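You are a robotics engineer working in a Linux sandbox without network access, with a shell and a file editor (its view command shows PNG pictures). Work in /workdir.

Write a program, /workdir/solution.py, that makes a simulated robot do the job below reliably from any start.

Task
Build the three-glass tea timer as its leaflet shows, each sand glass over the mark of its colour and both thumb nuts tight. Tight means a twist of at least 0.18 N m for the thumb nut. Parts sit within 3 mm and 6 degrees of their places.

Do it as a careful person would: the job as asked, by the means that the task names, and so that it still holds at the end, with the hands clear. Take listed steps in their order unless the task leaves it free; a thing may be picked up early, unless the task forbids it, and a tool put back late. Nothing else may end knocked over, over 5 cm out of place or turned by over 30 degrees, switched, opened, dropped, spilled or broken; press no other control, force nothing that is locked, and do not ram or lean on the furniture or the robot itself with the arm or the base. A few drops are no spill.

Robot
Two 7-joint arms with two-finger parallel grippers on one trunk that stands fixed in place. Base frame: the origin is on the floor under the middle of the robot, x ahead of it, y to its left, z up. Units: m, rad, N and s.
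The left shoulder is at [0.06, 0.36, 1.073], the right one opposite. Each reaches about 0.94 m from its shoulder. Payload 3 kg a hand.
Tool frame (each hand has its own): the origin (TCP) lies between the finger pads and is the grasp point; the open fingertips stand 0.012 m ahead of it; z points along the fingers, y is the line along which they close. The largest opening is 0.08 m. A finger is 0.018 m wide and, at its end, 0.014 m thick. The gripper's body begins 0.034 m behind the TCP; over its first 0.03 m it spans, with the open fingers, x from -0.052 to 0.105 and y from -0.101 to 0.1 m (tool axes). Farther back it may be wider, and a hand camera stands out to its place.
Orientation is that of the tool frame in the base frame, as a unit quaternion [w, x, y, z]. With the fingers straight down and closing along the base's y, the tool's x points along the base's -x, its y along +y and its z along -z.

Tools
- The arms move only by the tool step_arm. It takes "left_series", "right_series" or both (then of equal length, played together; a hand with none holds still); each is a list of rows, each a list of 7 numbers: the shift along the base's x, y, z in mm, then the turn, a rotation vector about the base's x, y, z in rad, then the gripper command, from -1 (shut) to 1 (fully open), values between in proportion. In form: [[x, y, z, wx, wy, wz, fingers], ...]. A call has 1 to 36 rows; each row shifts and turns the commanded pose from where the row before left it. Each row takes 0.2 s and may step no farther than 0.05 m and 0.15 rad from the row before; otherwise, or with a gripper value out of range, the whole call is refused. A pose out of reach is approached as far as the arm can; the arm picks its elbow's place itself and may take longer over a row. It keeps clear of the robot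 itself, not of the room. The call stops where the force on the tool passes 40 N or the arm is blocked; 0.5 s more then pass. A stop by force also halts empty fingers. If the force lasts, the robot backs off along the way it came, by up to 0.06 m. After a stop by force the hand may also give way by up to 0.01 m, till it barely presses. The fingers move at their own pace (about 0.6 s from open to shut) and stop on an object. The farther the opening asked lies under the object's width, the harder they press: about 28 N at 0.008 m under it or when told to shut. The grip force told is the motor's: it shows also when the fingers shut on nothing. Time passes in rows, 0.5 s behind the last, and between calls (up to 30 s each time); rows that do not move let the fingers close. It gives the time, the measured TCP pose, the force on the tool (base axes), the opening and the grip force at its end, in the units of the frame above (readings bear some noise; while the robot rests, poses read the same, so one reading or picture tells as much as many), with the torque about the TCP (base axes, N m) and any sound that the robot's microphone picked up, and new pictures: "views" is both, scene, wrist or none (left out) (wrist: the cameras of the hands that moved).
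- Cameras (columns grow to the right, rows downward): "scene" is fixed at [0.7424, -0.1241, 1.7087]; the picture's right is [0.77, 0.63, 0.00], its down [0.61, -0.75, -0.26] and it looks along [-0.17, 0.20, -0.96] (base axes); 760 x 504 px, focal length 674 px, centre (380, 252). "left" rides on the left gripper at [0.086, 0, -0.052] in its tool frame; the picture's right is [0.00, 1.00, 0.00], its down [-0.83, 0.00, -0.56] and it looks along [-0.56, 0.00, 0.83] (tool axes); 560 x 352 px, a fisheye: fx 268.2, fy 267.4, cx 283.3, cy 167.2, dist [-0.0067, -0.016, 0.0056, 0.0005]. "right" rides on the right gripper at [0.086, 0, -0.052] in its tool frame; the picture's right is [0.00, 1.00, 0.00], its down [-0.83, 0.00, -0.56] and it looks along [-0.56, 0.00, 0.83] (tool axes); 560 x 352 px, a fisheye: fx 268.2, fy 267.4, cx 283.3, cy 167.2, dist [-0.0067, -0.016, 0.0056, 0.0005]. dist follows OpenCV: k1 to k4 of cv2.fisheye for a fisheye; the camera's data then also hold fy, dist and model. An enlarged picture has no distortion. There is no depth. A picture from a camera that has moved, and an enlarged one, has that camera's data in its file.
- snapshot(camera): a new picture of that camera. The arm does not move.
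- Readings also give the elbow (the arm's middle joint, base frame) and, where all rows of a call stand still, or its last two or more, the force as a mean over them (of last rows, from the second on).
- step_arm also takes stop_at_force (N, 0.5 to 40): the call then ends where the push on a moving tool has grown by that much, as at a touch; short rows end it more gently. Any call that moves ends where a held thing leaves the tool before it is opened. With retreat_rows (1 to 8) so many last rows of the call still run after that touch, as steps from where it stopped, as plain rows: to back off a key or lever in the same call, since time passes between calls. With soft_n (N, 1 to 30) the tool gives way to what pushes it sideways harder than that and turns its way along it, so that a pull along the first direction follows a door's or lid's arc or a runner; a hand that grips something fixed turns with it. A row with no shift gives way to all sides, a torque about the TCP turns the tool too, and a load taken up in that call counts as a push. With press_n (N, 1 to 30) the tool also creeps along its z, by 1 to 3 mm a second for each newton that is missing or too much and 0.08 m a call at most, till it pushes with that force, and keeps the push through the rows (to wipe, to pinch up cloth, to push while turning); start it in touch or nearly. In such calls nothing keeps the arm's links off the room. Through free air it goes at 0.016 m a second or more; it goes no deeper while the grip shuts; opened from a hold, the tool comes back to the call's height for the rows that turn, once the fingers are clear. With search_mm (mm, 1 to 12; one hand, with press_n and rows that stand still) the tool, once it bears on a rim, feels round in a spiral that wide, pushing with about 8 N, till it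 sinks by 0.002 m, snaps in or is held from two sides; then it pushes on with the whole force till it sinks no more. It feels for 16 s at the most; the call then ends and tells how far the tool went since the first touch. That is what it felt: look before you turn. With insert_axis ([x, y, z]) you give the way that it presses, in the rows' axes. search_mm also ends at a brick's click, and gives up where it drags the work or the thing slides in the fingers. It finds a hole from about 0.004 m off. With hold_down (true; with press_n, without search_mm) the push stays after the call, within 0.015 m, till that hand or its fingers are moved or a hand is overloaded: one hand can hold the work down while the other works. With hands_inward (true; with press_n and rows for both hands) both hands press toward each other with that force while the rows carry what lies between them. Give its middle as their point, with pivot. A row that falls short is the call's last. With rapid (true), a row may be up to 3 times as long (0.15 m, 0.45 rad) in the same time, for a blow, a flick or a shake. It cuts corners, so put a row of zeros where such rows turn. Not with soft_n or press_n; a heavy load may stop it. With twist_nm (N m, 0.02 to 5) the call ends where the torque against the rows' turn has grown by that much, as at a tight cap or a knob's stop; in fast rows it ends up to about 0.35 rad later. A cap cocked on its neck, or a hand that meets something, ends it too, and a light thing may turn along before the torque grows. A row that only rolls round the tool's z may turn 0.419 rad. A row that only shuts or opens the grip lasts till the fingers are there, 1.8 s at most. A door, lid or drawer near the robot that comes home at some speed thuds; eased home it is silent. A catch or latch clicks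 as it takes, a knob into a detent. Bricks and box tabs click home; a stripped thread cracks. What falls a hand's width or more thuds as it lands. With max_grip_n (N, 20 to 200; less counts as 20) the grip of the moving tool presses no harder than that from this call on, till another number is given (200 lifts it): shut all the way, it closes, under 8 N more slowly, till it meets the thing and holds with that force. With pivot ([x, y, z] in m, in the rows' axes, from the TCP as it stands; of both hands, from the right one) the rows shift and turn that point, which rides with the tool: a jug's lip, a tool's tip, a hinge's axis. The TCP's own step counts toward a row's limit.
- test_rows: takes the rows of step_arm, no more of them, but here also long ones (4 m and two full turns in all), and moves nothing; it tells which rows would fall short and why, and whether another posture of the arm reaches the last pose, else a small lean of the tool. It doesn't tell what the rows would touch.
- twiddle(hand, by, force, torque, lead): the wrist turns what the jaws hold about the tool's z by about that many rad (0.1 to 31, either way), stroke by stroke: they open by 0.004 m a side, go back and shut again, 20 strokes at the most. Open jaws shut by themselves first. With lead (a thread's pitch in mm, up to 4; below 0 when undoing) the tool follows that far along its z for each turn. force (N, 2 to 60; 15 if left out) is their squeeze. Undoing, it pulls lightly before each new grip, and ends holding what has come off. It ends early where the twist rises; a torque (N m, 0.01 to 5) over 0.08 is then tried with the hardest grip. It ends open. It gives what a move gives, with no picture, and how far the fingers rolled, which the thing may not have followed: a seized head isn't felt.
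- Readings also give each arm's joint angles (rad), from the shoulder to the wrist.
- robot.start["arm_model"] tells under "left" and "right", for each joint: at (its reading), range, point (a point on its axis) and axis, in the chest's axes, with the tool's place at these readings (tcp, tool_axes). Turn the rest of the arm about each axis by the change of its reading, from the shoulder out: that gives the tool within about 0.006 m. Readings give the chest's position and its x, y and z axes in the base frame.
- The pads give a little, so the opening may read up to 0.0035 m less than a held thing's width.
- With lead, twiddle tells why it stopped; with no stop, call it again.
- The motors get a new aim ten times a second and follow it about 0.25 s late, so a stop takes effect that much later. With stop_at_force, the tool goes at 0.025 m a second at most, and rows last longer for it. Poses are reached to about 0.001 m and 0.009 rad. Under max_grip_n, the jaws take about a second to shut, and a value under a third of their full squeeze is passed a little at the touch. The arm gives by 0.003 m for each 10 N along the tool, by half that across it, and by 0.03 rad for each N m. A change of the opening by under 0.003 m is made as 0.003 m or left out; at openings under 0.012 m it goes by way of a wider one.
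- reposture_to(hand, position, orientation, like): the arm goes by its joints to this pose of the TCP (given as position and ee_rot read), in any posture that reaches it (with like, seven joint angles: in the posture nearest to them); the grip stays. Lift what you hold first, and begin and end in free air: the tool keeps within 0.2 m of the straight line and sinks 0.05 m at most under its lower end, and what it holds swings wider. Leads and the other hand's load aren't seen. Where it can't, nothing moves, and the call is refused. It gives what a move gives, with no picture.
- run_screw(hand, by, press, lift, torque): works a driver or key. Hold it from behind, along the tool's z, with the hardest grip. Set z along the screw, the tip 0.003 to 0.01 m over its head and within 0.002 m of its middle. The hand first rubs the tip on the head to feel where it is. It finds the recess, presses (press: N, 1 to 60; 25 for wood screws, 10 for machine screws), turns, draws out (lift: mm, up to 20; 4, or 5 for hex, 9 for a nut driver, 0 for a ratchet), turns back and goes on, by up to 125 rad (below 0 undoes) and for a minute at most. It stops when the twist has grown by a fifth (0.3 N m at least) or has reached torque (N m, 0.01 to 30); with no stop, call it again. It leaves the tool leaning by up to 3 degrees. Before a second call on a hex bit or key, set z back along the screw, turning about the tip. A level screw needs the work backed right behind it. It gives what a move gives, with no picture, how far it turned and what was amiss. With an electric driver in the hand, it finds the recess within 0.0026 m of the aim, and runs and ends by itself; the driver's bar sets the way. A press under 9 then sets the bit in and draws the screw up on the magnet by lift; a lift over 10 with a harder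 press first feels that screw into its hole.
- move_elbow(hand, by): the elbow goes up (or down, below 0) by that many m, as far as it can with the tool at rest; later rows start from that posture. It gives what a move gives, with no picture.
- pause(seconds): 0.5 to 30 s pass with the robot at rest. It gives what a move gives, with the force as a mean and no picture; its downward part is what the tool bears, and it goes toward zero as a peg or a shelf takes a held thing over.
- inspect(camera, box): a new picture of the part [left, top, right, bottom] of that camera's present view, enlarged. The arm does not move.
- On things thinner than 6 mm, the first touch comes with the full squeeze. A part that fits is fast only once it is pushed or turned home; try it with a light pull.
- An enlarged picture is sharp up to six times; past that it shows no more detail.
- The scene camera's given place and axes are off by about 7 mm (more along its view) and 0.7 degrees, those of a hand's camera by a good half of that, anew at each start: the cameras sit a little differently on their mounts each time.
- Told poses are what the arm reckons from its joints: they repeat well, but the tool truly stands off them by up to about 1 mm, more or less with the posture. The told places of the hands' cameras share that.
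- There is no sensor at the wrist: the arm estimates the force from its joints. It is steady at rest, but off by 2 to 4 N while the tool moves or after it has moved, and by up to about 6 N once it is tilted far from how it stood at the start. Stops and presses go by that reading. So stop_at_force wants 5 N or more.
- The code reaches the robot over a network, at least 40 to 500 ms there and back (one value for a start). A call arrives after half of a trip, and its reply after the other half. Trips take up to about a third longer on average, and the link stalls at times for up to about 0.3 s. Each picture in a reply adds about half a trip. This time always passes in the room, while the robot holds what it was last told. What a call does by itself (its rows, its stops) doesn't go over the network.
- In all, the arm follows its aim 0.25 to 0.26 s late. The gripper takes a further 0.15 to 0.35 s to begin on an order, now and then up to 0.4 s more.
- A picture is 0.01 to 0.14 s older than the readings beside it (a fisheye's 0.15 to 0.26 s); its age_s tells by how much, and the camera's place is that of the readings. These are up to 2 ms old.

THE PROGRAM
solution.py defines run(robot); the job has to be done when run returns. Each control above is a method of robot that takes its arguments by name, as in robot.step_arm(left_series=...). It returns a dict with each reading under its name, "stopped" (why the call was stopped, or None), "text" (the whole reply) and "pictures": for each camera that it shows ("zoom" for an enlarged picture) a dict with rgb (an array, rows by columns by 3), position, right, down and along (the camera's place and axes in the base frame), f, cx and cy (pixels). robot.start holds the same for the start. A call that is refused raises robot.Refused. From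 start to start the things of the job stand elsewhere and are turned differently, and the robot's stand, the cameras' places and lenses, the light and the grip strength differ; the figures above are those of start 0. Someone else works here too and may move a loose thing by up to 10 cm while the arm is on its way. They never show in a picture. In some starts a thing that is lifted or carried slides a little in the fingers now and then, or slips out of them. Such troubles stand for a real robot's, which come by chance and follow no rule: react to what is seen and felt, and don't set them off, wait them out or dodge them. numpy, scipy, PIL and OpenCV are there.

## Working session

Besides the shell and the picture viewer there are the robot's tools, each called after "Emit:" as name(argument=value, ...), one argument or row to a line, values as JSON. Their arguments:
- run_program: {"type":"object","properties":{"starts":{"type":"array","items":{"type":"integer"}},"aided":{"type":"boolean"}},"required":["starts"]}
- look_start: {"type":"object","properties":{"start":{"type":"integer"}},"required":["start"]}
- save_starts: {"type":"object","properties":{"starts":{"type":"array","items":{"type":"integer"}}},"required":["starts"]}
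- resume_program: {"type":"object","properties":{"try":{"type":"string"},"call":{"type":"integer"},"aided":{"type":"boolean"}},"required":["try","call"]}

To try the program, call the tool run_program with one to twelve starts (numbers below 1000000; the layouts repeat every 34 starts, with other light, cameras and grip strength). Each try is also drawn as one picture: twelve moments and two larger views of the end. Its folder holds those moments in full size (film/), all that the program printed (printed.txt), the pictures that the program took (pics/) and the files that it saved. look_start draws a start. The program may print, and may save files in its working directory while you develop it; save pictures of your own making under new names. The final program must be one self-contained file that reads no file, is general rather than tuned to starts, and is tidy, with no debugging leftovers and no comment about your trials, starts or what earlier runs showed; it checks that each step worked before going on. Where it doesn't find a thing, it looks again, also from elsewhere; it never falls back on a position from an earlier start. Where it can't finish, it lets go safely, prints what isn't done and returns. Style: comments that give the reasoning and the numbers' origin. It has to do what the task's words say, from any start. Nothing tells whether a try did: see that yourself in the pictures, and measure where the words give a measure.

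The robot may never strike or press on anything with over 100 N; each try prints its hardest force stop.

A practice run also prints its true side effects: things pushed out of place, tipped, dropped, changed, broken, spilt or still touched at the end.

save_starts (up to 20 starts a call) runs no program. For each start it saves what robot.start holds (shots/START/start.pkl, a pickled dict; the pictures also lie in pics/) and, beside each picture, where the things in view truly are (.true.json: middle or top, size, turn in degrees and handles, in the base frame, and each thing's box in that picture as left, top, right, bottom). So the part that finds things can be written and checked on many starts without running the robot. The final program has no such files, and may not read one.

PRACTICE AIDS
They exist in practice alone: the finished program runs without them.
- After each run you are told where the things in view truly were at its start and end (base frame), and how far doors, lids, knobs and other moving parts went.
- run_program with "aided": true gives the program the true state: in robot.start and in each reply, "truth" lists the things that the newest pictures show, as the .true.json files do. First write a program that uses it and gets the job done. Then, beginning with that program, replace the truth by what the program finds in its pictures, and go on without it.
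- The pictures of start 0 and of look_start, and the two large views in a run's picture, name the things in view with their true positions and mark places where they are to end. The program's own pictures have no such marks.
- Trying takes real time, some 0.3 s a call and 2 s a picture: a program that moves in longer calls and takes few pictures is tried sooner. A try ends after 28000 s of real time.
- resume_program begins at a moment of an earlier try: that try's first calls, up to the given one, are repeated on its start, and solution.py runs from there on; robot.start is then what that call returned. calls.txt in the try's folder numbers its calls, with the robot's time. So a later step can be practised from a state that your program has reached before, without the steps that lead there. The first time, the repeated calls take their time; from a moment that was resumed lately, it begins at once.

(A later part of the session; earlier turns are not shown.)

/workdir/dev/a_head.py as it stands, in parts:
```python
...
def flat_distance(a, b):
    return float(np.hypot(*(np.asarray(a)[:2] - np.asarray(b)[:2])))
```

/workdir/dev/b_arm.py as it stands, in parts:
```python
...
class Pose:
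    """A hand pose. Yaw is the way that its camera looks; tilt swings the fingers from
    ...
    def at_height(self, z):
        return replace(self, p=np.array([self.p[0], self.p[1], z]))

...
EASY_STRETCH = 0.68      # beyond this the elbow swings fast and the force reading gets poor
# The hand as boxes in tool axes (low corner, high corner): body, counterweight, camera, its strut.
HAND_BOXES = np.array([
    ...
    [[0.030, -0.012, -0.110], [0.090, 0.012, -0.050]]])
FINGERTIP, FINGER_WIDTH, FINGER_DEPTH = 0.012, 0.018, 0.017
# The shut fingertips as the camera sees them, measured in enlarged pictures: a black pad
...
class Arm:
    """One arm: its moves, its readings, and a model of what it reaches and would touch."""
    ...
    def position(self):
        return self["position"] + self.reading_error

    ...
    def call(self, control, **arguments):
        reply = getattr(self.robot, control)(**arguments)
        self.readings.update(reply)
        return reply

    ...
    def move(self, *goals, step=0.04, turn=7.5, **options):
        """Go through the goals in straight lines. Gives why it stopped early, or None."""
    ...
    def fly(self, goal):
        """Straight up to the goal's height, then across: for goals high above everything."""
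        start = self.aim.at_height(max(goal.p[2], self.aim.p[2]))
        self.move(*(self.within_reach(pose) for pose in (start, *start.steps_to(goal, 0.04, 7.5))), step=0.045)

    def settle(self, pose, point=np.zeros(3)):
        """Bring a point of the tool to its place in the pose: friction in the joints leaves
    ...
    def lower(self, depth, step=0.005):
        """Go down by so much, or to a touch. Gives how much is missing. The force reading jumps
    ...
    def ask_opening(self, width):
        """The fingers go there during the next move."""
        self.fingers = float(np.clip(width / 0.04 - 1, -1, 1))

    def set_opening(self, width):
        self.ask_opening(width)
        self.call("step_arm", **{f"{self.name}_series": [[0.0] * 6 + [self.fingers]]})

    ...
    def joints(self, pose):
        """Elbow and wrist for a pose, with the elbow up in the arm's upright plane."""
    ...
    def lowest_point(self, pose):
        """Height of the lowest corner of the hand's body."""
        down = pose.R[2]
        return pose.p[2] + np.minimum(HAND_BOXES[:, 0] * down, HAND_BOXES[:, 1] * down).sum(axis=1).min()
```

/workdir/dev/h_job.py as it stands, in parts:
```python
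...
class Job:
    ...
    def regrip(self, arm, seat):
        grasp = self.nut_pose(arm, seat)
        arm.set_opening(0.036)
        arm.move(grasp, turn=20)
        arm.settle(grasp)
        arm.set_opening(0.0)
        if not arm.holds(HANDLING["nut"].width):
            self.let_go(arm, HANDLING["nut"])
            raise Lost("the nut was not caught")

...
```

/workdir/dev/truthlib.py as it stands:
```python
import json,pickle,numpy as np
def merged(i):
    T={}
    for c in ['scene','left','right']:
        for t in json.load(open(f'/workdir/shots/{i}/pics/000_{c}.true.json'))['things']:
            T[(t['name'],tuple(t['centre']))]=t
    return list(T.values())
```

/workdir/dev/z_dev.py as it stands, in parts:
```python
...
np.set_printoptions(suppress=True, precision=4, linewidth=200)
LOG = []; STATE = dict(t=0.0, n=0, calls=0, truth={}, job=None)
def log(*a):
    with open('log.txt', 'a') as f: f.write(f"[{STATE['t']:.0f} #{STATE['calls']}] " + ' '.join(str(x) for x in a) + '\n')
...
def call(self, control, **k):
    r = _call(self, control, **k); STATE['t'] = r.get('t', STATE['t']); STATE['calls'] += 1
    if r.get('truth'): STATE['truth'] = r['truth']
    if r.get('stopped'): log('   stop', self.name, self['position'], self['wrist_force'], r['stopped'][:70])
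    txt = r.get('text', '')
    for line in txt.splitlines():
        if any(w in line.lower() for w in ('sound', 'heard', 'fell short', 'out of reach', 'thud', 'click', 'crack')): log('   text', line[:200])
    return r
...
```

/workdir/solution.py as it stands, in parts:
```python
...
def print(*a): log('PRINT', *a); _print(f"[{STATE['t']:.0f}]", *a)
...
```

```bash
cd /workdir; cat > dev/x1.py <<'EOF'

def run(robot):
    np.set_printoptions(suppress=True, precision=4, linewidth=200)
    R = Arm(robot, 'right'); L = Arm(robot, 'left')
    T = robot.start['truth']
    B = [t for t in T if t['name'] == 'timer base']
    r = robot.step_arm(left_series=[[0]*6+[-1]], right_series=[[0]*6+[-1]])
    print('empty grip', r['left_grip_force'], r['right_grip_force'])
    if not (B and flat_distance(B[0]['centre'], (0.623, 0.018)) < 0.004): return
    R.fingers = L.fingers = -1
    L.fly(Pose(np.array([0.38, 0.3, 1.2])))
    if r['right_grip_force'] < 21.9 and r['right_grip_force'] > 20.7:
        for yaw, tilts in ((0, (0, 22, 28, 34, 40, 48)), (180, (-40, -46, -52, -58, -66, -74))):
            R.move(Pose(np.array([0.75, -0.12, 1.0]), yaw, tilts[0]))
            for tilt in tilts:
                p = Pose(np.array([0.80 if yaw == 0 else 0.85, -0.075, 0.80]), yaw, tilt)
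                s = R.move(p.at_height(max(0.8, R.position[2])), p)
                R.move(p.at_height(0.73), step=0.003, stop_at_force=6)
                tip = 0.012 * np.cos(np.radians(tilt)) + 0.009 * abs(np.sin(np.radians(tilt)))
                print(tilt, s, R.position, 'tip', round(R.position[2] - tip - 0.73, 4), 'model', round(R.lowest_point(Pose(R.position, yaw, tilt)) - 0.73, 4), R['moment'], R['wrist_force'])
                R.move(R.aim.at_height(0.82))
    else:
        p = Pose(np.array([0.523, -0.06, 0.7455]), 90)
        R.ask_opening(0.042); R.move(p.at_height(1.0), p.at_height(0.8)); R.lower(0.0545)
        for n in (None, 60, 150, 200):
            R.set_opening(0.036); R.fingers = -1
            k = {} if n is None else dict(max_grip_n=n)
            R.call('step_arm', right_series=[[0]*6+[-1]]*10, **k)
            print(n, R['width'], R['grip_force'])
        R.set_opening(0.042); R.move(p.at_height(0.9))
        r = robot.test_rows(right_series=[[100, 0, 0, 0, 0, 0, 1], [500, 0, 0, 0, 0, 0, 1], [-500, 0, 0, 0, 0, 0, 1]]); print({k: v for k, v in r.items()})
        r = robot.test_rows(right_series=[[10, 0, 0, 0, 0, 0, 1]]); print({k: v for k, v in r.items()})
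        r = robot.test_rows(right_series=[[-140, 340, 280, 0, 0, 0, 1]]); print({k: v for k, v in r.items()})
        r = robot.test_rows(right_series=[[0, 0, 0, 0, 0, 3.0, 1], [0, 0, 0, 0, 0, 1.0, 1]]); print({k: v for k, v in r.items()})
EOF
cat dev/a_head.py dev/b_arm.py dev/x1.py > solution.py; python3 -m py_compile solution.py
```

```text
(no output)
```

Emit:
run_program(
  starts=[0,34,3,5,6,7,9,10,11,12,13,15],
  aided=true,
)

```text
start 0: the program ran to its end; ended at 96 s after 40 calls; force stops 2, the hardest at 40 N; side effects: none; picture: runs/017_start0/film.png
truly, at the start (base frame, m): timer base middle [0.623, 0.018, 0.793], turned -87.0 degrees; green sand glass middle [0.46, -0.039, 0.787], turned 0.0 degrees; yellow sand glass middle [0.328, -0.038, 0.787], turned 0.0 degrees; red sand glass middle [0.394, -0.039, 0.787], turned 0.0 degrees; timer pillar middle [0.768, 0.149, 0.787], turned 16.0 degrees; timer pillar middle [0.835, 0.168, 0.787], turned 16.0 degrees; timer top bar middle [0.441, 0.078, 0.751], turned -8.0 degrees; thumb nut middle [0.587, 0.211, 0.738], turned 86.0 degrees; thumb nut middle [0.523, -0.06, 0.738], turned -147.0 degrees; leaflet middle [0.592, 0.36, 0.863], turned 5.0 degrees; peg board middle [0.801, 0.159, 0.747], turned 16.0 degrees; ribbed rest middle [0.441, 0.078, 0.738], turned -8.0 degrees; small tea syrup bottle middle [0.92, 0.102, 0.79], turned 0.0 degrees
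truly, at the end (base frame, m): timer base middle [0.623, 0.034, 0.793], turned -82.0 degrees; green sand glass middle [0.46, -0.039, 0.787], turned 0.0 degrees; yellow sand glass middle [0.328, -0.038, 0.787], turned 0.0 degrees; red sand glass middle [0.394, -0.039, 0.787], turned 0.0 degrees; timer pillar middle [0.768, 0.149, 0.787], turned 16.0 degrees; timer pillar middle [0.835, 0.168, 0.787], turned 16.0 degrees; timer top bar middle [0.441, 0.078, 0.751], turned -8.0 degrees; thumb nut middle [0.587, 0.211, 0.738], turned 86.0 degrees; thumb nut middle [0.523, -0.06, 0.738], turned -147.0 degrees; small hibiscus syrup bottle middle [1.0, 0.012, 0.79], turned 0.0 degrees; small tea syrup bottle middle [0.92, 0.102, 0.79], turned 0.0 degrees; peg board middle [0.801, 0.159, 0.747], turned 16.0 degrees; small mint syrup bottle middle [1.0, 0.142, 0.79], turned 0.0 degrees; syrup holder middle [1.17, 0.212, 0.748], turned 0.0 degrees; ribbed rest middle [0.441, 0.078, 0.738], turned -8.0 degrees; leaflet middle [0.592, 0.36, 0.863], turned 5.0 degrees
empty grip 20.6 21.7
0 None [ 0.8002 -0.075   0.7427] tip 0.0007 model 0.0467 [-0.07, 0.02, -0.06] [0.1, 0.1, 2.2]
22 None [ 0.8059 -0.0728  0.7628] tip 0.0183 model 0.0246 [-0.25, 0.15, -0.3] [0.9, 0.8, -0.4]
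28 None [ 0.7994 -0.0754  0.7454] tip 0.0006 model -0.0043 [-0.13, 0.31, -0.06] [0.4, -0.2, 0.6]
34 None [ 0.7989 -0.0757  0.7456] tip 0.0006 model -0.0155 [-0.01, 0.31, -0.15] [0.8, 1.0, 0.5]
40 None [ 0.7991 -0.0748  0.7526] tip 0.0076 model -0.0195 [-0.17, 0.3, -0.31] [0.7, 0.9, 0.0]
48 None [ 0.7993 -0.0753  0.7668] tip 0.0221 model -0.0192 [-0.11, 0.45, -0.23] [-0.7, 0.2, 0.5]
-40 None [ 0.8487 -0.0767  0.7453] tip 0.0003 model 0.0073 [-0.15, 0.26, -0.15] [0.3, 0.2, 0.3]
-46 None [ 0.8502 -0.0744  0.7453] tip 0.0005 model 0.0008 [-0.06, 0.18, -0.19] [0.5, 0.8, -0.5]
-52 None [ 0.8497 -0.0751  0.7448] tip 0.0003 model -0.006 [0.0, 0.31, -0.23] [0.3, 0.4, 0.4]
-58 None [ 0.8501 -0.0753  0.7499] tip 0.0059 model -0.007 [0.16, 0.37, -0.18] [-0.3, 0.2, 0.1]
-66 None [ 0.8501 -0.0746  0.7596] tip 0.0165 model -0.005 [0.03, 0.34, -0.25] [0.5, 0.9, -0.6]
-74 None [ 0.8502 -0.0748  0.7681] tip 0.0261 model -0.0035 [0.09, 0.24, -0.52] [0.3, 0.5, -2.2]

start 34: the program ran to its end; ended at 31 s after 18 calls; force stops 0; side effects: none; picture: runs/017_start34/film.png
truly, at the start (base frame, m): timer base middle [0.623, 0.018, 0.793], turned -87.0 degrees; green sand glass middle [0.46, -0.039, 0.787], turned 0.0 degrees; yellow sand glass middle [0.328, -0.038, 0.787], turned 0.0 degrees; red sand glass middle [0.394, -0.038, 0.787], turned 0.0 degrees; timer pillar middle [0.768, 0.15, 0.787], turned 16.0 degrees; timer pillar middle [0.835, 0.169, 0.787], turned 16.0 degrees; timer top bar middle [0.441, 0.078, 0.751], turned -8.0 degrees; thumb nut middle [0.587, 0.211, 0.738], turned 86.0 degrees; thumb nut middle [0.523, -0.06, 0.738], turned -147.0 degrees; leaflet middle [0.592, 0.36, 0.863], turned 5.0 degrees; sand glass rack middle [0.394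, -0.038, 0.738], turned 0.0 degrees; ribbed rest middle [0.441, 0.078, 0.738], turned -8.0 degrees; peg board middle [0.801, 0.159, 0.747], turned 16.0 degrees
truly, at the end (base frame, m): timer base middle [0.623, 0.018, 0.793], turned -87.0 degrees; green sand glass middle [0.464, 0.007, 0.759], turned -4.0 degrees; yellow sand glass middle [0.328, -0.038, 0.787], turned 0.0 degrees; red sand glass middle [0.394, -0.038, 0.787], turned 0.0 degrees; timer pillar middle [0.768, 0.15, 0.787], turned 16.0 degrees; timer pillar middle [0.835, 0.169, 0.787], turned 16.0 degrees; timer top bar middle [0.441, 0.078, 0.751], turned -8.0 degrees; thumb nut middle [0.587, 0.211, 0.738], turned 86.0 degrees; thumb nut middle [0.524, -0.06, 0.738], turned -147.0 degrees; sand glass rack middle [0.394, -0.038, 0.738], turned 0.0 degrees; ribbed rest middle [0.441, 0.078, 0.738], turned -8.0 degrees; peg board middle [0.801, 0.159, 0.747], turned 16.0 degrees; leaflet middle [0.592, 0.36, 0.863], turned 5.0 degrees; small tea syrup bottle middle [0.92, 0.102, 0.79], turned 0.0 degrees
02, 0.79], 'size': [0.047, 0.047, 0.12], 'yaw': 0.0, 'tilt': 0, 'foot_top_z': [0.73, 0.85]}], 'pictures': {}}
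{'stopped': None, 'text': 'right hand would fall short: row 2 (row 2: joint 7 at its end (1 is at the shoulder); short by 0.0 m and 0.559 rad; another posture of the arm reaches the last pose)', 'right hand would fall short': 'row 2 (row 2: joint 7 at its end (1 is at the shoulder); short by 0.0 m and 0.559 rad; another posture of the arm reaches the last pose)', 'truth': [{'name': 'timer base', 'centre': [0.623, 0.018, 0.793], 'size': [0.16, 0.054, 0.126], 'yaw': -87.0, 'tilt': 0, 'foot_top_z': [0.73, 0.856]}, {'name': 'green sand glass', 'centre': [0.464, 0.007, 0.759], 'size': [0.024, 0.024, 0.105], 'yaw': -4.0, 'tilt': 87, 'foot_top_z': [0.743, 0.776]}, {'name': 'yellow sand glass', 'centre': [0.328, -0.038, 0.787], 'size': [0.024, 0.024, 0.105], 'yaw': 0.0, 'tilt': 0, 'foot_top_z': [0.735, 0.84]}, {'name': 'red sand glass', 'centre': [0.394, -0.038, 0.787], 'size': [0.024, 0.024, 0.105], 'yaw': 0.0, 'tilt': 0, 'foot_top_z': [0.735, 0.84]}, {'name': 'timer pillar', 'centre': [0.768, 0.15, 0.787], 'size': [0.015, 0.014, 0.09], 'yaw': 16.0, 'tilt': 0, 'foot_top_z': [0.742, 0.832]}, {'name': 'timer pillar', 'centre': [0.835, 0.169, 0.787], 'size': [0.015, 0.014, 0.09], 'yaw': 16.0, 'tilt': 0, 'foot_top_z': [0.742, 0.832]}, {'name': 'timer top bar', 'centre': [0.441, 0.078, 0.751], 'size': [0.16, 0.04, 0.01], 'yaw': -8.0, 'tilt': 0, 'foot_top_z': [0.746, 0.756]}, {'name': 'thumb nut', 'centre': [0.587, 0.211, 0.738], 'size': [0.027, 0.027, 0.016], 'yaw': 86.0, 'tilt': 0, 'foot_top_z': [0.73, 0.746]}, {'name': 'thumb nut', 'centre': [0.524, -0.06, 0.738], 'size': [0.027, 0.027, 0.016], 'yaw': -147.0, 'tilt': 0, 'foot_top_z': [0.73, 0.746]}, {'name': 'sand glass rack', 'centre': [0.394, -0.038, 0.738], 'size': [0.18, 0.05, 0.016], 'yaw': 0.0, 'tilt': 0, 'foot_top_z': [0.73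, 0.746]}, {'name': 'ribbed rest', 'centre': [0.441, 0.078, 0.738], 'size': [0.11, 0.05, 0.016], 'yaw': -8.0, 'tilt': 0, 'foot_top_z': [0.73, 0.746]}, {'name': 'peg board', 'centre': [0.801, 0.159, 0.747], 'size': [0.12, 0.05, 0.034], 'yaw': 16.0, 'tilt': 0, 'foot_top_z': [0.73, 0.764]}, {'name': 'leaflet', 'centre': [0.592, 0.36, 0.863], 'size': [0.42, 0.193, 0.265], 'yaw': 5.0, 'tilt': 0, 'foot_top_z': [0.73, 0.995]}, {'name': 'small tea syrup bottle', 'centre': [0.92, 0.102, 0.79], 'size': [0.047, 0.047, 0.12], 'yaw': 0.0, 'tilt': 0, 'foot_top_z': [0.73, 0.85]}], 'pictures': {}}

start 3: the program ran to its end; ended at 2 s after 1 calls; force stops 0; side effects: none; picture: runs/017_start3/film.png
truly, at the start (base frame, m): timer base middle [0.44, 0.155, 0.793], turned 3.0 degrees; green sand glass middle [0.466, -0.075, 0.787], turned -2.0 degrees; yellow sand glass middle [0.334, -0.07, 0.787], turned -2.0 degrees; red sand glass middle [0.4, -0.072, 0.787], turned -2.0 degrees; timer pillar middle [0.726, 0.07, 0.787], turned -18.0 degrees; timer pillar middle [0.793, 0.048, 0.787], turned -18.0 degrees; timer top bar middle [0.344, 0.045, 0.751], turned -22.0 degrees; thumb nut middle [0.405, -0.139, 0.738], turned 33.0 degrees; thumb nut middle [0.626, -0.011, 0.738], turned -174.0 degrees; leaflet middle [0.649, 0.319, 0.863], turned -2.0 degrees; sand glass rack middle [0.4, -0.072, 0.738], turned -2.0 degrees; ribbed rest middle [0.344, 0.045, 0.738], turned -22.0 degrees
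truly, at the end (base frame, m): timer base middle [0.44, 0.155, 0.793], turned 3.0 degrees; green sand glass middle [0.466, -0.075, 0.787], turned -2.0 degrees; yellow sand glass middle [0.334, -0.07, 0.787], turned -2.0 degrees; red sand glass middle [0.4, -0.072, 0.787], turned -2.0 degrees; timer pillar middle [0.726, 0.07, 0.787], turned -18.0 degrees; timer pillar middle [0.793, 0.048, 0.787], turned -18.0 degrees; timer top bar middle [0.344, 0.045, 0.751], turned -22.0 degrees; thumb nut middle [0.405, -0.139, 0.738], turned 33.0 degrees; thumb nut middle [0.626, -0.011, 0.738], turned -174.0 degrees; leaflet middle [0.649, 0.319, 0.863], turned -2.0 degrees; sand glass rack middle [0.4, -0.072, 0.738], turned -2.0 degrees; ribbed rest middle [0.344, 0.045, 0.738], turned -22.0 degrees
empty grip 17.8 16.5

start 5: the program ran to its end; ended at 2 s after 1 calls; force stops 0; side effects: none; picture: runs/017_start5/film.png
truly, at the start (base frame, m): timer base middle [0.619, 0.095, 0.793], turned 103.0 degrees; green sand glass middle [0.507, -0.016, 0.787], turned 1.0 degrees; yellow sand glass middle [0.375, -0.018, 0.787], turned 1.0 degrees; red sand glass middle [0.441, -0.017, 0.787], turned 1.0 degrees; timer pillar middle [0.722, 0.056, 0.787], turned 4.0 degrees; timer pillar middle [0.792, 0.061, 0.787], turned 4.0 degrees; timer top bar middle [0.473, 0.152, 0.751], turned 12.0 degrees; thumb nut middle [0.85, 0.242, 0.738], turned 13.0 degrees; thumb nut middle [0.769, -0.042, 0.738], turned -32.0 degrees; leaflet middle [0.562, 0.354, 0.863], turned 9.0 degrees; ribbed rest middle [0.473, 0.152, 0.738], turned 12.0 degrees; sand glass rack middle [0.441, -0.017, 0.738], turned 1.0 degrees
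truly, at the end (base frame, m): timer base middle [0.619, 0.095, 0.793], turned 103.0 degrees; green sand glass middle [0.507, -0.016, 0.787], turned 1.0 degrees; yellow sand glass middle [0.375, -0.018, 0.787], turned 1.0 degrees; red sand glass middle [0.441, -0.017, 0.787], turned 1.0 degrees; timer pillar middle [0.722, 0.056, 0.787], turned 4.0 degrees; timer pillar middle [0.792, 0.061, 0.787], turned 4.0 degrees; timer top bar middle [0.473, 0.152, 0.751], turned 12.0 degrees; thumb nut middle [0.85, 0.242, 0.738], turned 13.0 degrees; thumb nut middle [0.769, -0.042, 0.738], turned -32.0 degrees; leaflet middle [0.562, 0.354, 0.863], turned 9.0 degrees; ribbed rest middle [0.473, 0.152, 0.738], turned 12.0 degrees; sand glass rack middle [0.441, -0.017, 0.738], turned 1.0 degrees
empty grip 21.4 23.4

start 6: the program ran to its end; ended at 2 s after 1 calls; force stops 0; side effects: none; picture: runs/017_start6/film.png
truly, at the start (base frame, m): timer base middle [0.608, 0.136, 0.793], turned 15.0 degrees; green sand glass middle [0.528, -0.019, 0.787], turned 2.0 degrees; yellow sand glass middle [0.396, -0.024, 0.787], turned 2.0 degrees; red sand glass middle [0.462, -0.022, 0.787], turned 2.0 degrees; timer pillar middle [0.795, 0.094, 0.787], turned 33.0 degrees; timer pillar middle [0.854, 0.132, 0.787], turned 33.0 degrees; timer top bar middle [0.394, 0.116, 0.751], turned 22.0 degrees; thumb nut middle [0.824, 0.002, 0.738], turned -69.0 degrees; thumb nut middle [0.697, -0.019, 0.738], turned 164.0 degrees; leaflet middle [0.615, 0.378, 0.863], turned 3.0 degrees; sand glass rack middle [0.462, -0.022, 0.738], turned 2.0 degrees; ribbed rest middle [0.394, 0.116, 0.738], turned 22.0 degrees
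truly, at the end (base frame, m): timer base middle [0.608, 0.136, 0.793], turned 15.0 degrees; green sand glass middle [0.528, -0.019, 0.787], turned 2.0 degrees; yellow sand glass middle [0.396, -0.024, 0.787], turned 2.0 degrees; red sand glass middle [0.462, -0.022, 0.787], turned 2.0 degrees; timer pillar middle [0.795, 0.094, 0.787], turned 33.0 degrees; timer pillar middle [0.854, 0.132, 0.787], turned 33.0 degrees; timer top bar middle [0.394, 0.116, 0.751], turned 22.0 degrees; thumb nut middle [0.824, 0.002, 0.738], turned -69.0 degrees; thumb nut middle [0.697, -0.019, 0.738], turned 164.0 degrees; leaflet middle [0.615, 0.378, 0.863], turned 3.0 degrees; sand glass rack middle [0.462, -0.022, 0.738], turned 2.0 degrees; ribbed rest middle [0.394, 0.116, 0.738], turned 22.0 degrees
empty grip 28.9 31.0

start 7: the program ran to its end; ended at 2 s after 1 calls; force stops 0; side effects: none; picture: runs/017_start7/film.png
truly, at the start (base frame, m): timer base middle [0.613, 0.114, 0.793], turned 166.0 degrees; green sand glass middle [0.511, -0.001, 0.787], turned -9.0 degrees; yellow sand glass middle [0.38, 0.02, 0.787], turned -9.0 degrees; red sand glass middle [0.446, 0.009, 0.787], turned -9.0 degrees; timer pillar middle [0.779, 0.085, 0.787], turned -21.0 degrees; timer pillar middle [0.845, 0.06, 0.787], turned -21.0 degrees; timer top bar middle [0.408, 0.204, 0.751], turned -19.0 degrees; thumb nut middle [0.637, 0.23, 0.738], turned 100.0 degrees; thumb nut middle [0.761, 0.214, 0.738], turned 164.0 degrees; leaflet middle [0.602, 0.448, 0.863], turned -15.0 degrees; sand glass rack middle [0.446, 0.009, 0.738], turned -9.0 degrees; ribbed rest middle [0.408, 0.204, 0.738], turned -19.0 degrees; peg board middle [0.812, 0.073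, 0.747], turned -21.0 degrees
truly, at the end (base frame, m): timer base middle [0.613, 0.114, 0.793], turned 166.0 degrees; green sand glass middle [0.511, -0.001, 0.787], turned -9.0 degrees; yellow sand glass middle [0.38, 0.02, 0.787], turned -9.0 degrees; red sand glass middle [0.446, 0.009, 0.787], turned -9.0 degrees; timer pillar middle [0.779, 0.085, 0.787], turned -21.0 degrees; timer pillar middle [0.845, 0.06, 0.787], turned -21.0 degrees; timer top bar middle [0.408, 0.204, 0.751], turned -19.0 degrees; thumb nut middle [0.637, 0.23, 0.738], turned 100.0 degrees; thumb nut middle [0.761, 0.214, 0.738], turned 164.0 degrees; leaflet middle [0.602, 0.448, 0.863], turned -15.0 degrees; sand glass rack middle [0.446, 0.009, 0.738], turned -9.0 degrees; ribbed rest middle [0.408, 0.204, 0.738], turned -19.0 degrees; peg board middle [0.812, 0.073, 0.747], turned -21.0 degrees
empty grip 30.2 29.6

start 9: the program ran to its end; ended at 2 s after 1 calls; force stops 0; side effects: none; picture: runs/017_start9/film.png
truly, at the start (base frame, m): timer base middle [0.638, 0.107, 0.793], turned 171.0 degrees; green sand glass middle [0.464, -0.086, 0.787], turned -5.0 degrees; yellow sand glass middle [0.333, -0.074, 0.787], turned -5.0 degrees; red sand glass middle [0.398, -0.08, 0.787], turned -5.0 degrees; timer pillar middle [0.677, -0.02, 0.787], turned 31.0 degrees; timer pillar middle [0.737, 0.017, 0.787], turned 31.0 degrees; timer top bar middle [0.343, 0.067, 0.751], turned -28.0 degrees; thumb nut middle [0.543, -0.075, 0.738], turned 105.0 degrees; thumb nut middle [0.818, -0.044, 0.738], turned 60.0 degrees; leaflet middle [0.541, 0.326, 0.863], turned 5.0 degrees; sand glass rack middle [0.398, -0.08, 0.738], turned -5.0 degrees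; peg board middle [0.707, -0.001, 0.747], turned 31.0 degrees; ribbed rest middle [0.343, 0.067, 0.738], turned -28.0 degrees
truly, at the end (base frame, m): timer base middle [0.638, 0.107, 0.793], turned 171.0 degrees; green sand glass middle [0.464, -0.086, 0.787], turned -5.0 degrees; yellow sand glass middle [0.333, -0.074, 0.787], turned -5.0 degrees; red sand glass middle [0.398, -0.08, 0.787], turned -5.0 degrees; timer pillar middle [0.677, -0.02, 0.787], turned 31.0 degrees; timer pillar middle [0.737, 0.017, 0.787], turned 31.0 degrees; timer top bar middle [0.343, 0.067, 0.751], turned -28.0 degrees; thumb nut middle [0.543, -0.075, 0.738], turned 105.0 degrees; thumb nut middle [0.818, -0.044, 0.738], turned 60.0 degrees; leaflet middle [0.541, 0.326, 0.863], turned 5.0 degrees; sand glass rack middle [0.398, -0.08, 0.738], turned -5.0 degrees; peg board middle [0.707, -0.001, 0.747], turned 31.0 degrees; ribbed rest middle [0.343, 0.067, 0.738], turned -28.0 degrees
empty grip 18.2 14.3

start 10: the program ran to its end; ended at 2 s after 1 calls; force stops 0; side effects: none; picture: runs/017_start10/film.png
truly, at the start (base frame, m): timer base middle [0.619, 0.005, 0.793], turned 106.0 degrees; green sand glass middle [0.442, -0.089, 0.787], turned -4.0 degrees; yellow sand glass middle [0.311, -0.08, 0.787], turned -4.0 degrees; red sand glass middle [0.377, -0.084, 0.787], turned -4.0 degrees; timer pillar middle [0.718, -0.066, 0.787], turned -16.0 degrees; timer pillar middle [0.785, -0.084, 0.787], turned -16.0 degrees; timer top bar middle [0.437, 0.097, 0.751], turned 28.0 degrees; thumb nut middle [0.534, -0.06, 0.738], turned 165.0 degrees; thumb nut middle [0.746, 0.144, 0.738], turned -170.0 degrees; leaflet middle [0.605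, 0.309, 0.863], turned 1.0 degrees; ribbed rest middle [0.437, 0.097, 0.738], turned 28.0 degrees; sand glass rack middle [0.377, -0.084, 0.738], turned -4.0 degrees; peg board middle [0.752, -0.075, 0.747], turned -16.0 degrees
truly, at the end (base frame, m): timer base middle [0.619, 0.005, 0.793], turned 106.0 degrees; green sand glass middle [0.442, -0.089, 0.787], turned -4.0 degrees; yellow sand glass middle [0.311, -0.08, 0.787], turned -4.0 degrees; red sand glass middle [0.377, -0.084, 0.787], turned -4.0 degrees; timer pillar middle [0.718, -0.066, 0.787], turned -16.0 degrees; timer pillar middle [0.785, -0.084, 0.787], turned -16.0 degrees; timer top bar middle [0.437, 0.097, 0.751], turned 28.0 degrees; thumb nut middle [0.534, -0.06, 0.738], turned 165.0 degrees; thumb nut middle [0.746, 0.144, 0.738], turned -170.0 degrees; leaflet middle [0.605, 0.309, 0.863], turned 1.0 degrees; ribbed rest middle [0.437, 0.097, 0.738], turned 28.0 degrees; sand glass rack middle [0.377, -0.084, 0.738], turned -4.0 degrees; peg board middle [0.752, -0.075, 0.747], turned -16.0 degrees
empty grip 21.6 22.6

start 11: the program ran to its end; ended at 2 s after 1 calls; force stops 0; side effects: none; picture: runs/017_start11/film.png
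truly, at the start (base frame, m): timer base middle [0.64, 0.082, 0.793], turned -154.0 degrees; green sand glass middle [0.458, -0.061, 0.787], turned 6.0 degrees; yellow sand glass middle [0.327, -0.075, 0.787], turned 6.0 degrees; red sand glass middle [0.393, -0.068, 0.787], turned 6.0 degrees; timer pillar middle [0.685, -0.103, 0.787], turned -1.0 degrees; timer pillar middle [0.755, -0.104, 0.787], turned -1.0 degrees; timer top bar middle [0.418, 0.119, 0.751], turned -18.0 degrees; thumb nut middle [0.55, -0.089, 0.738], turned -7.0 degrees; thumb nut middle [0.85, 0.074, 0.738], turned -140.0 degrees; leaflet middle [0.543, 0.293, 0.863], turned 3.0 degrees; peg board middle [0.72, -0.104, 0.747], turned -1.0 degrees; ribbed rest middle [0.418, 0.119, 0.738], turned -18.0 degrees; sand glass rack middle [0.393, -0.068, 0.738], turned 6.0 degrees
truly, at the end (base frame, m): timer base middle [0.64, 0.082, 0.793], turned -154.0 degrees; green sand glass middle [0.458, -0.061, 0.787], turned 6.0 degrees; yellow sand glass middle [0.327, -0.075, 0.787], turned 6.0 degrees; red sand glass middle [0.393, -0.068, 0.787], turned 6.0 degrees; timer pillar middle [0.685, -0.103, 0.787], turned -1.0 degrees; timer pillar middle [0.755, -0.104, 0.787], turned -1.0 degrees; timer top bar middle [0.418, 0.119, 0.751], turned -18.0 degrees; thumb nut middle [0.55, -0.089, 0.738], turned -7.0 degrees; thumb nut middle [0.85, 0.074, 0.738], turned -140.0 degrees; leaflet middle [0.543, 0.293, 0.863], turned 3.0 degrees; peg board middle [0.72, -0.104, 0.747], turned -1.0 degrees; ribbed rest middle [0.418, 0.119, 0.738], turned -18.0 degrees; sand glass rack middle [0.393, -0.068, 0.738], turned 6.0 degrees
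empty grip 28.5 25.4

start 12: the program ran to its end; ended at 2 s after 1 calls; force stops 0; side effects: none; picture: runs/017_start12/film.png
truly, at the start (base frame, m): timer base middle [0.788, -0.013, 0.793], turned 99.0 degrees; green sand glass middle [0.627, 0.223, 0.787], turned -82.0 degrees; yellow sand glass middle [0.609, 0.354, 0.787], turned -82.0 degrees; red sand glass middle [0.618, 0.288, 0.787], turned -82.0 degrees; timer pillar middle [0.677, -0.027, 0.787], turned -109.0 degrees; timer pillar middle [0.654, -0.093, 0.787], turned -109.0 degrees; timer top bar middle [0.735, 0.267, 0.751], turned -98.0 degrees; thumb nut middle [0.686, 0.042, 0.738], turned 120.0 degrees; thumb nut middle [0.632, -0.226, 0.738], turned 46.0 degrees; sand glass rack middle [0.618, 0.288, 0.738], turned -82.0 degrees; small hibiscus syrup bottle middle [0.662, -0.3, 0.79], turned -90.0 degrees; ribbed rest middle [0.735, 0.267, 0.738], turned -98.0 degrees; small tea syrup bottle middle [0.752, -0.22, 0.79], turned -90.0 degrees; peg board middle [0.665, -0.06, 0.747], turned -109.0 degrees; small mint syrup bottle middle [0.792, -0.3, 0.79], turned -90.0 degrees
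truly, at the end (base frame, m): timer base middle [0.788, -0.013, 0.793], turned 99.0 degrees; green sand glass middle [0.627, 0.223, 0.787], turned -82.0 degrees; yellow sand glass middle [0.609, 0.354, 0.787], turned -82.0 degrees; red sand glass middle [0.618, 0.288, 0.787], turned -82.0 degrees; timer pillar middle [0.677, -0.027, 0.787], turned -109.0 degrees; timer pillar middle [0.654, -0.093, 0.787], turned -109.0 degrees; timer top bar middle [0.735, 0.267, 0.751], turned -98.0 degrees; thumb nut middle [0.686, 0.042, 0.738], turned 120.0 degrees; thumb nut middle [0.632, -0.226, 0.738], turned 46.0 degrees; sand glass rack middle [0.618, 0.288, 0.738], turned -82.0 degrees; small hibiscus syrup bottle middle [0.662, -0.3, 0.79], turned -90.0 degrees; ribbed rest middle [0.735, 0.267, 0.738], turned -98.0 degrees; small tea syrup bottle middle [0.752, -0.22, 0.79], turned -90.0 degrees; peg board middle [0.665, -0.06, 0.747], turned -109.0 degrees; small mint syrup bottle middle [0.792, -0.3, 0.79], turned -90.0 degrees
empty grip 30.8 31.1

start 13: the program ran to its end; ended at 2 s after 1 calls; force stops 0; side effects: none; picture: runs/017_start13/film.png
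truly, at the start (base frame, m): timer base middle [0.641, 0.002, 0.793], turned -68.0 degrees; green sand glass middle [0.491, -0.084, 0.787], turned -1.0 degrees; yellow sand glass middle [0.359, -0.082, 0.787], turned -1.0 degrees; red sand glass middle [0.425, -0.083, 0.787], turned -1.0 degrees; timer pillar middle [0.753, -0.028, 0.787], turned -15.0 degrees; timer pillar middle [0.82, -0.047, 0.787], turned -15.0 degrees; timer top bar middle [0.43, 0.076, 0.751], turned 21.0 degrees; thumb nut middle [0.63, 0.136, 0.738], turned -73.0 degrees; thumb nut middle [0.735, 0.144, 0.738], turned 154.0 degrees; leaflet middle [0.662, 0.307, 0.863], turned -6.0 degrees; ribbed rest middle [0.43, 0.076, 0.738], turned 21.0 degrees; sand glass rack middle [0.425, -0.083, 0.738], turned -1.0 degrees; peg board middle [0.787, -0.037, 0.747], turned -15.0 degrees
truly, at the end (base frame, m): timer base middle [0.641, 0.002, 0.793], turned -68.0 degrees; green sand glass middle [0.491, -0.084, 0.787], turned -1.0 degrees; yellow sand glass middle [0.359, -0.082, 0.787], turned -1.0 degrees; red sand glass middle [0.425, -0.083, 0.787], turned -1.0 degrees; timer pillar middle [0.753, -0.028, 0.787], turned -15.0 degrees; timer pillar middle [0.82, -0.047, 0.787], turned -15.0 degrees; timer top bar middle [0.43, 0.076, 0.751], turned 21.0 degrees; thumb nut middle [0.63, 0.136, 0.738], turned -73.0 degrees; thumb nut middle [0.735, 0.144, 0.738], turned 154.0 degrees; leaflet middle [0.662, 0.307, 0.863], turned -6.0 degrees; ribbed rest middle [0.43, 0.076, 0.738], turned 21.0 degrees; sand glass rack middle [0.425, -0.083, 0.738], turned -1.0 degrees; peg board middle [0.787, -0.037, 0.747], turned -15.0 degrees
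empty grip 26.7 24.7

start 15: the program ran to its end; ended at 2 s after 1 calls; force stops 0; side effects: none; picture: runs/017_start15/film.png
truly, at the start (base frame, m): timer base middle [0.779, 0.162, 0.793], turned 2.0 degrees; green sand glass middle [0.502, -0.029, 0.787], turned -5.0 degrees; yellow sand glass middle [0.371, -0.019, 0.787], turned -5.0 degrees; red sand glass middle [0.437, -0.024, 0.787], turned -5.0 degrees; timer pillar middle [0.703, 0.038, 0.787], turned 20.0 degrees; timer pillar middle [0.769, 0.061, 0.787], turned 20.0 degrees; timer top bar middle [0.401, 0.169, 0.751], turned -3.0 degrees; thumb nut middle [0.783, -0.037, 0.738], turned 149.0 degrees; thumb nut middle [0.581, -0.046, 0.738], turned 0.0 degrees; leaflet middle [0.651, 0.403, 0.863], turned 15.0 degrees; sand glass rack middle [0.437, -0.024, 0.738], turned -5.0 degrees; ribbed rest middle [0.401, 0.169, 0.738], turned -3.0 degrees; peg board middle [0.736, 0.05, 0.747], turned 20.0 degrees
truly, at the end (base frame, m): timer base middle [0.779, 0.162, 0.793], turned 2.0 degrees; green sand glass middle [0.502, -0.029, 0.787], turned -5.0 degrees; yellow sand glass middle [0.371, -0.019, 0.787], turned -5.0 degrees; red sand glass middle [0.437, -0.024, 0.787], turned -5.0 degrees; timer pillar middle [0.703, 0.038, 0.787], turned 20.0 degrees; timer pillar middle [0.769, 0.061, 0.787], turned 20.0 degrees; timer top bar middle [0.401, 0.169, 0.751], turned -3.0 degrees; thumb nut middle [0.783, -0.037, 0.738], turned 149.0 degrees; thumb nut middle [0.581, -0.046, 0.738], turned 0.0 degrees; leaflet middle [0.651, 0.403, 0.863], turned 15.0 degrees; sand glass rack middle [0.437, -0.024, 0.738], turned -5.0 degrees; ribbed rest middle [0.401,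 0.169, 0.738], turned -3.0 degrees; peg board middle [0.736, 0.05, 0.747], turned 20.0 degrees
empty grip 16.5 16.9
```

```bash
cd /workdir; cut -c1-420 runs/017_start34/printed.txt
```

```text
empty grip 22.6 34.1
None 0.0261 44.0
60 0.0261 44.5
150 0.0261 43.7
200 0.0261 44.1
{'stopped': None, 'text': 'right hand would fall short: row 2, 3 (row 2: the arm is stretched; short by 0.314 m and 0.0 rad; another posture of the arm reaches the last pose)', 'right hand would fall short': 'row 2, 3 (row 2: the arm is stretched; short by 0.314 m and 0.0 rad; another posture of the arm reaches the last pose)', 'truth': [{'name': 'timer base', 'centre': [0.623, 0.018, 0.793], 'size': [0.16, 0.054, 0.
{'stopped': None, 'text': 'every row is in reach', 'every row is in reach': '', 'truth': [{'name': 'timer base', 'centre': [0.623, 0.018, 0.793], 'size': [0.16, 0.054, 0.126], 'yaw': -87.0, 'tilt': 0, 'foot_top_z': [0.73, 0.856]}, {'name': 'green sand glass', 'centre': [0.464, 0.007, 0.759], 'size': [0.024, 0.024, 0.105], 'yaw': -4.0, 'tilt': 87, 'foot_top_z': [0.743, 0.776]}, {'name': 'yellow sand glass', 'centre': 
{'stopped': None, 'text': 'right hand would fall short: row 1 (row 1: the arm would meet the other arm; short by 0.155 m and 0.0 rad; no clear posture reaches the last pose from here)', 'right hand would fall short': 'row 1 (row 1: the arm would meet the other arm; short by 0.155 m and 0.0 rad; no clear posture reaches the last pose from here)', 'truth': [{'name': 'timer base', 'centre': [0.623, 0.018, 0.793], 'size'
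{'stopped': None, 'text': 'right hand would fall short: row 2 (row 2: joint 7 at its end (1 is at the shoulder); short by 0.0 m and 0.559 rad; another posture of the arm reaches the last pose)', 'right hand would fall short': 'row 2 (row 2: joint 7 at its end (1 is at the shoulder); short by 0.0 m and 0.559 rad; another posture of the arm reaches the last pose)', 'truth': [{'name': 'timer base', 'centre': [0.623, 0.0
```

```bash
cd /workdir; python3 - <<'EOF'
import re
s=open('dev/b_arm.py').read()
old=s[s.index("# The hand as boxes in tool axes"):s.index("FINGERTIP, FINGER_WIDTH")]
new='''# The hand as boxes in tool axes (low corner, high corner): body, counterweight, the
# camera's slanted case in three steps, its strut. The depths come from touching the table with it.
HAND_BOXES = np.array([
    [[-0.033, -0.103, -0.150], [0.033, 0.103, -0.034]],
    [[-0.053, -0.020, -0.090], [-0.030, 0.020, -0.048]],
    [[0.060, -0.018, -0.080], [0.074, 0.018, -0.036]],
    [[0.074, -0.018, -0.080], [0.094, 0.018, -0.048]],
    [[0.094, -0.018, -0.080], [0.106, 0.018, -0.064]],
    [[0.030, -0.012, -0.110], [0.090, 0.012, -0.050]]])
'''
s=s.replace(old,new); open('dev/b_arm.py','w').write(s)
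s=open('dev/z_dev.py').read()
s=s.replace("""    txt = r.get('text', '')
""","""    if STATE['t'] > CAP: raise TimeoutError('dev cap')
    if control == 'step_arm':
        e = np.array(self['elbow']); dev = np.linalg.norm(e - self.joints(self.aim)[0])
        if abs(dev - STATE.get(self.name, 0)) > 0.04: STATE[self.name] = dev; log('   elbow', self.name, e, f'{dev:.2f}', self['position'], f'{self.aim.yaw:.0f} {self.aim.tilt:.0f}', self['joint angles'])
    txt = r.get('text', '')
""").replace("LOG = [];","CAP = 1300; LOG = [];")
open('dev/z_dev.py','w').write(s)
s=open('dev/h_job.py').read()
s=s.replace("""        arm.move(grasp, turn=20)
        arm.settle(grasp)""","""        arm.move(replace(arm.aim, yaw=grasp.yaw), turn=20 if abs(arm.aim.tilt) < 0.01 else 7)
        arm.settle(grasp)""")
open('dev/h_job.py','w').write(s)
EOF
grep -n "elbow" runs/016_start27/log.txt | head; python3 - <<'EOF'
import pickle
d=pickle.load(open('/workdir/shots/0/start.pkl','rb')); print([k for k in d])
import sys; sys.path.insert(0,'/workdir/dev')
from truthlib import merged
for i in range(34):
    T=merged(i); b=[t for t in T if t['name']=='timer base']; print(i,b[0]['centre'][:2],b[0]['yaw'],end=' | ')
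EOF
sed -n '/Refused/,$p' runs/016_start4/printed.txt | head; tail -5 runs/016_start4/printed.txt
```

```text
['stopped', 'text', 't', 'left_position', 'left_ee_rot', 'left_wrist_force', 'left_moment', 'left_width', 'left_grip_force', 'left_joint angles', 'left_elbow', 'right_position', 'right_ee_rot', 'right_wrist_force', 'right_moment', 'right_width', 'right_grip_force', 'right_joint angles', 'right_elbow', 'chest position', 'chest axes', 'pictures', 'arm_model']
0 [0.623, 0.018] -87.0 | 1 [0.779, 0.166] 178.0 | 2 [0.62, -0.054] -44.0 | 3 [0.44, 0.155] 3.0 | 4 [0.673, 0.046] 148.0 | 5 [0.619, 0.095] 103.0 | 6 [0.608, 0.136] 15.0 | 7 [0.613, 0.114] 166.0 | 8 [0.563, 0.066] -110.0 | 9 [0.638, 0.107] 171.0 | 10 [0.619, 0.005] 106.0 | 11 [0.64, 0.082] -154.0 | 12 [0.788, -0.013] 99.0 | 13 [0.641, 0.002] -68.0 | 14 [0.734, 0.105] -30.0 | 15 [0.779, 0.162] 2.0 | 16 [0.405, 0.186] -178.0 | 17 [0.611, 0.034] -7.0 | 18 [0.64, 0.038] 12.0 | 19 [0.674, 0.089] -122.0 | 20 [0.632, -0.047] 99.0 | 21 [0.706, 0.068] 179.0 | 22 [0.765, 0.065] -168.0 | 23 [0.372, 0.096] -168.0 | 24 [0.65, -0.017] 175.0 | 25 [0.514, 0.054] 89.0 | 26 [0.696, 0.107] 92.0 | 27 [0.531, 0.063] -67.0 | 28 [0.766, 0.128] -91.0 | 29 [0.624, 0.072] -89.0 | 30 [0.614, 0.056] 103.0 | 31 [0.607, 0.066] -39.0 | 32 [0.635, 0.066] -53.0 | 33 [0.787, 0.08] 157.0 |     raise Refused(got["refused"])
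Refused: row 1 steps farther than a row can; nothing moved

           ~~~~~~~~~~~~^^
Refused: row 1 steps farther than a row can; nothing moved
```

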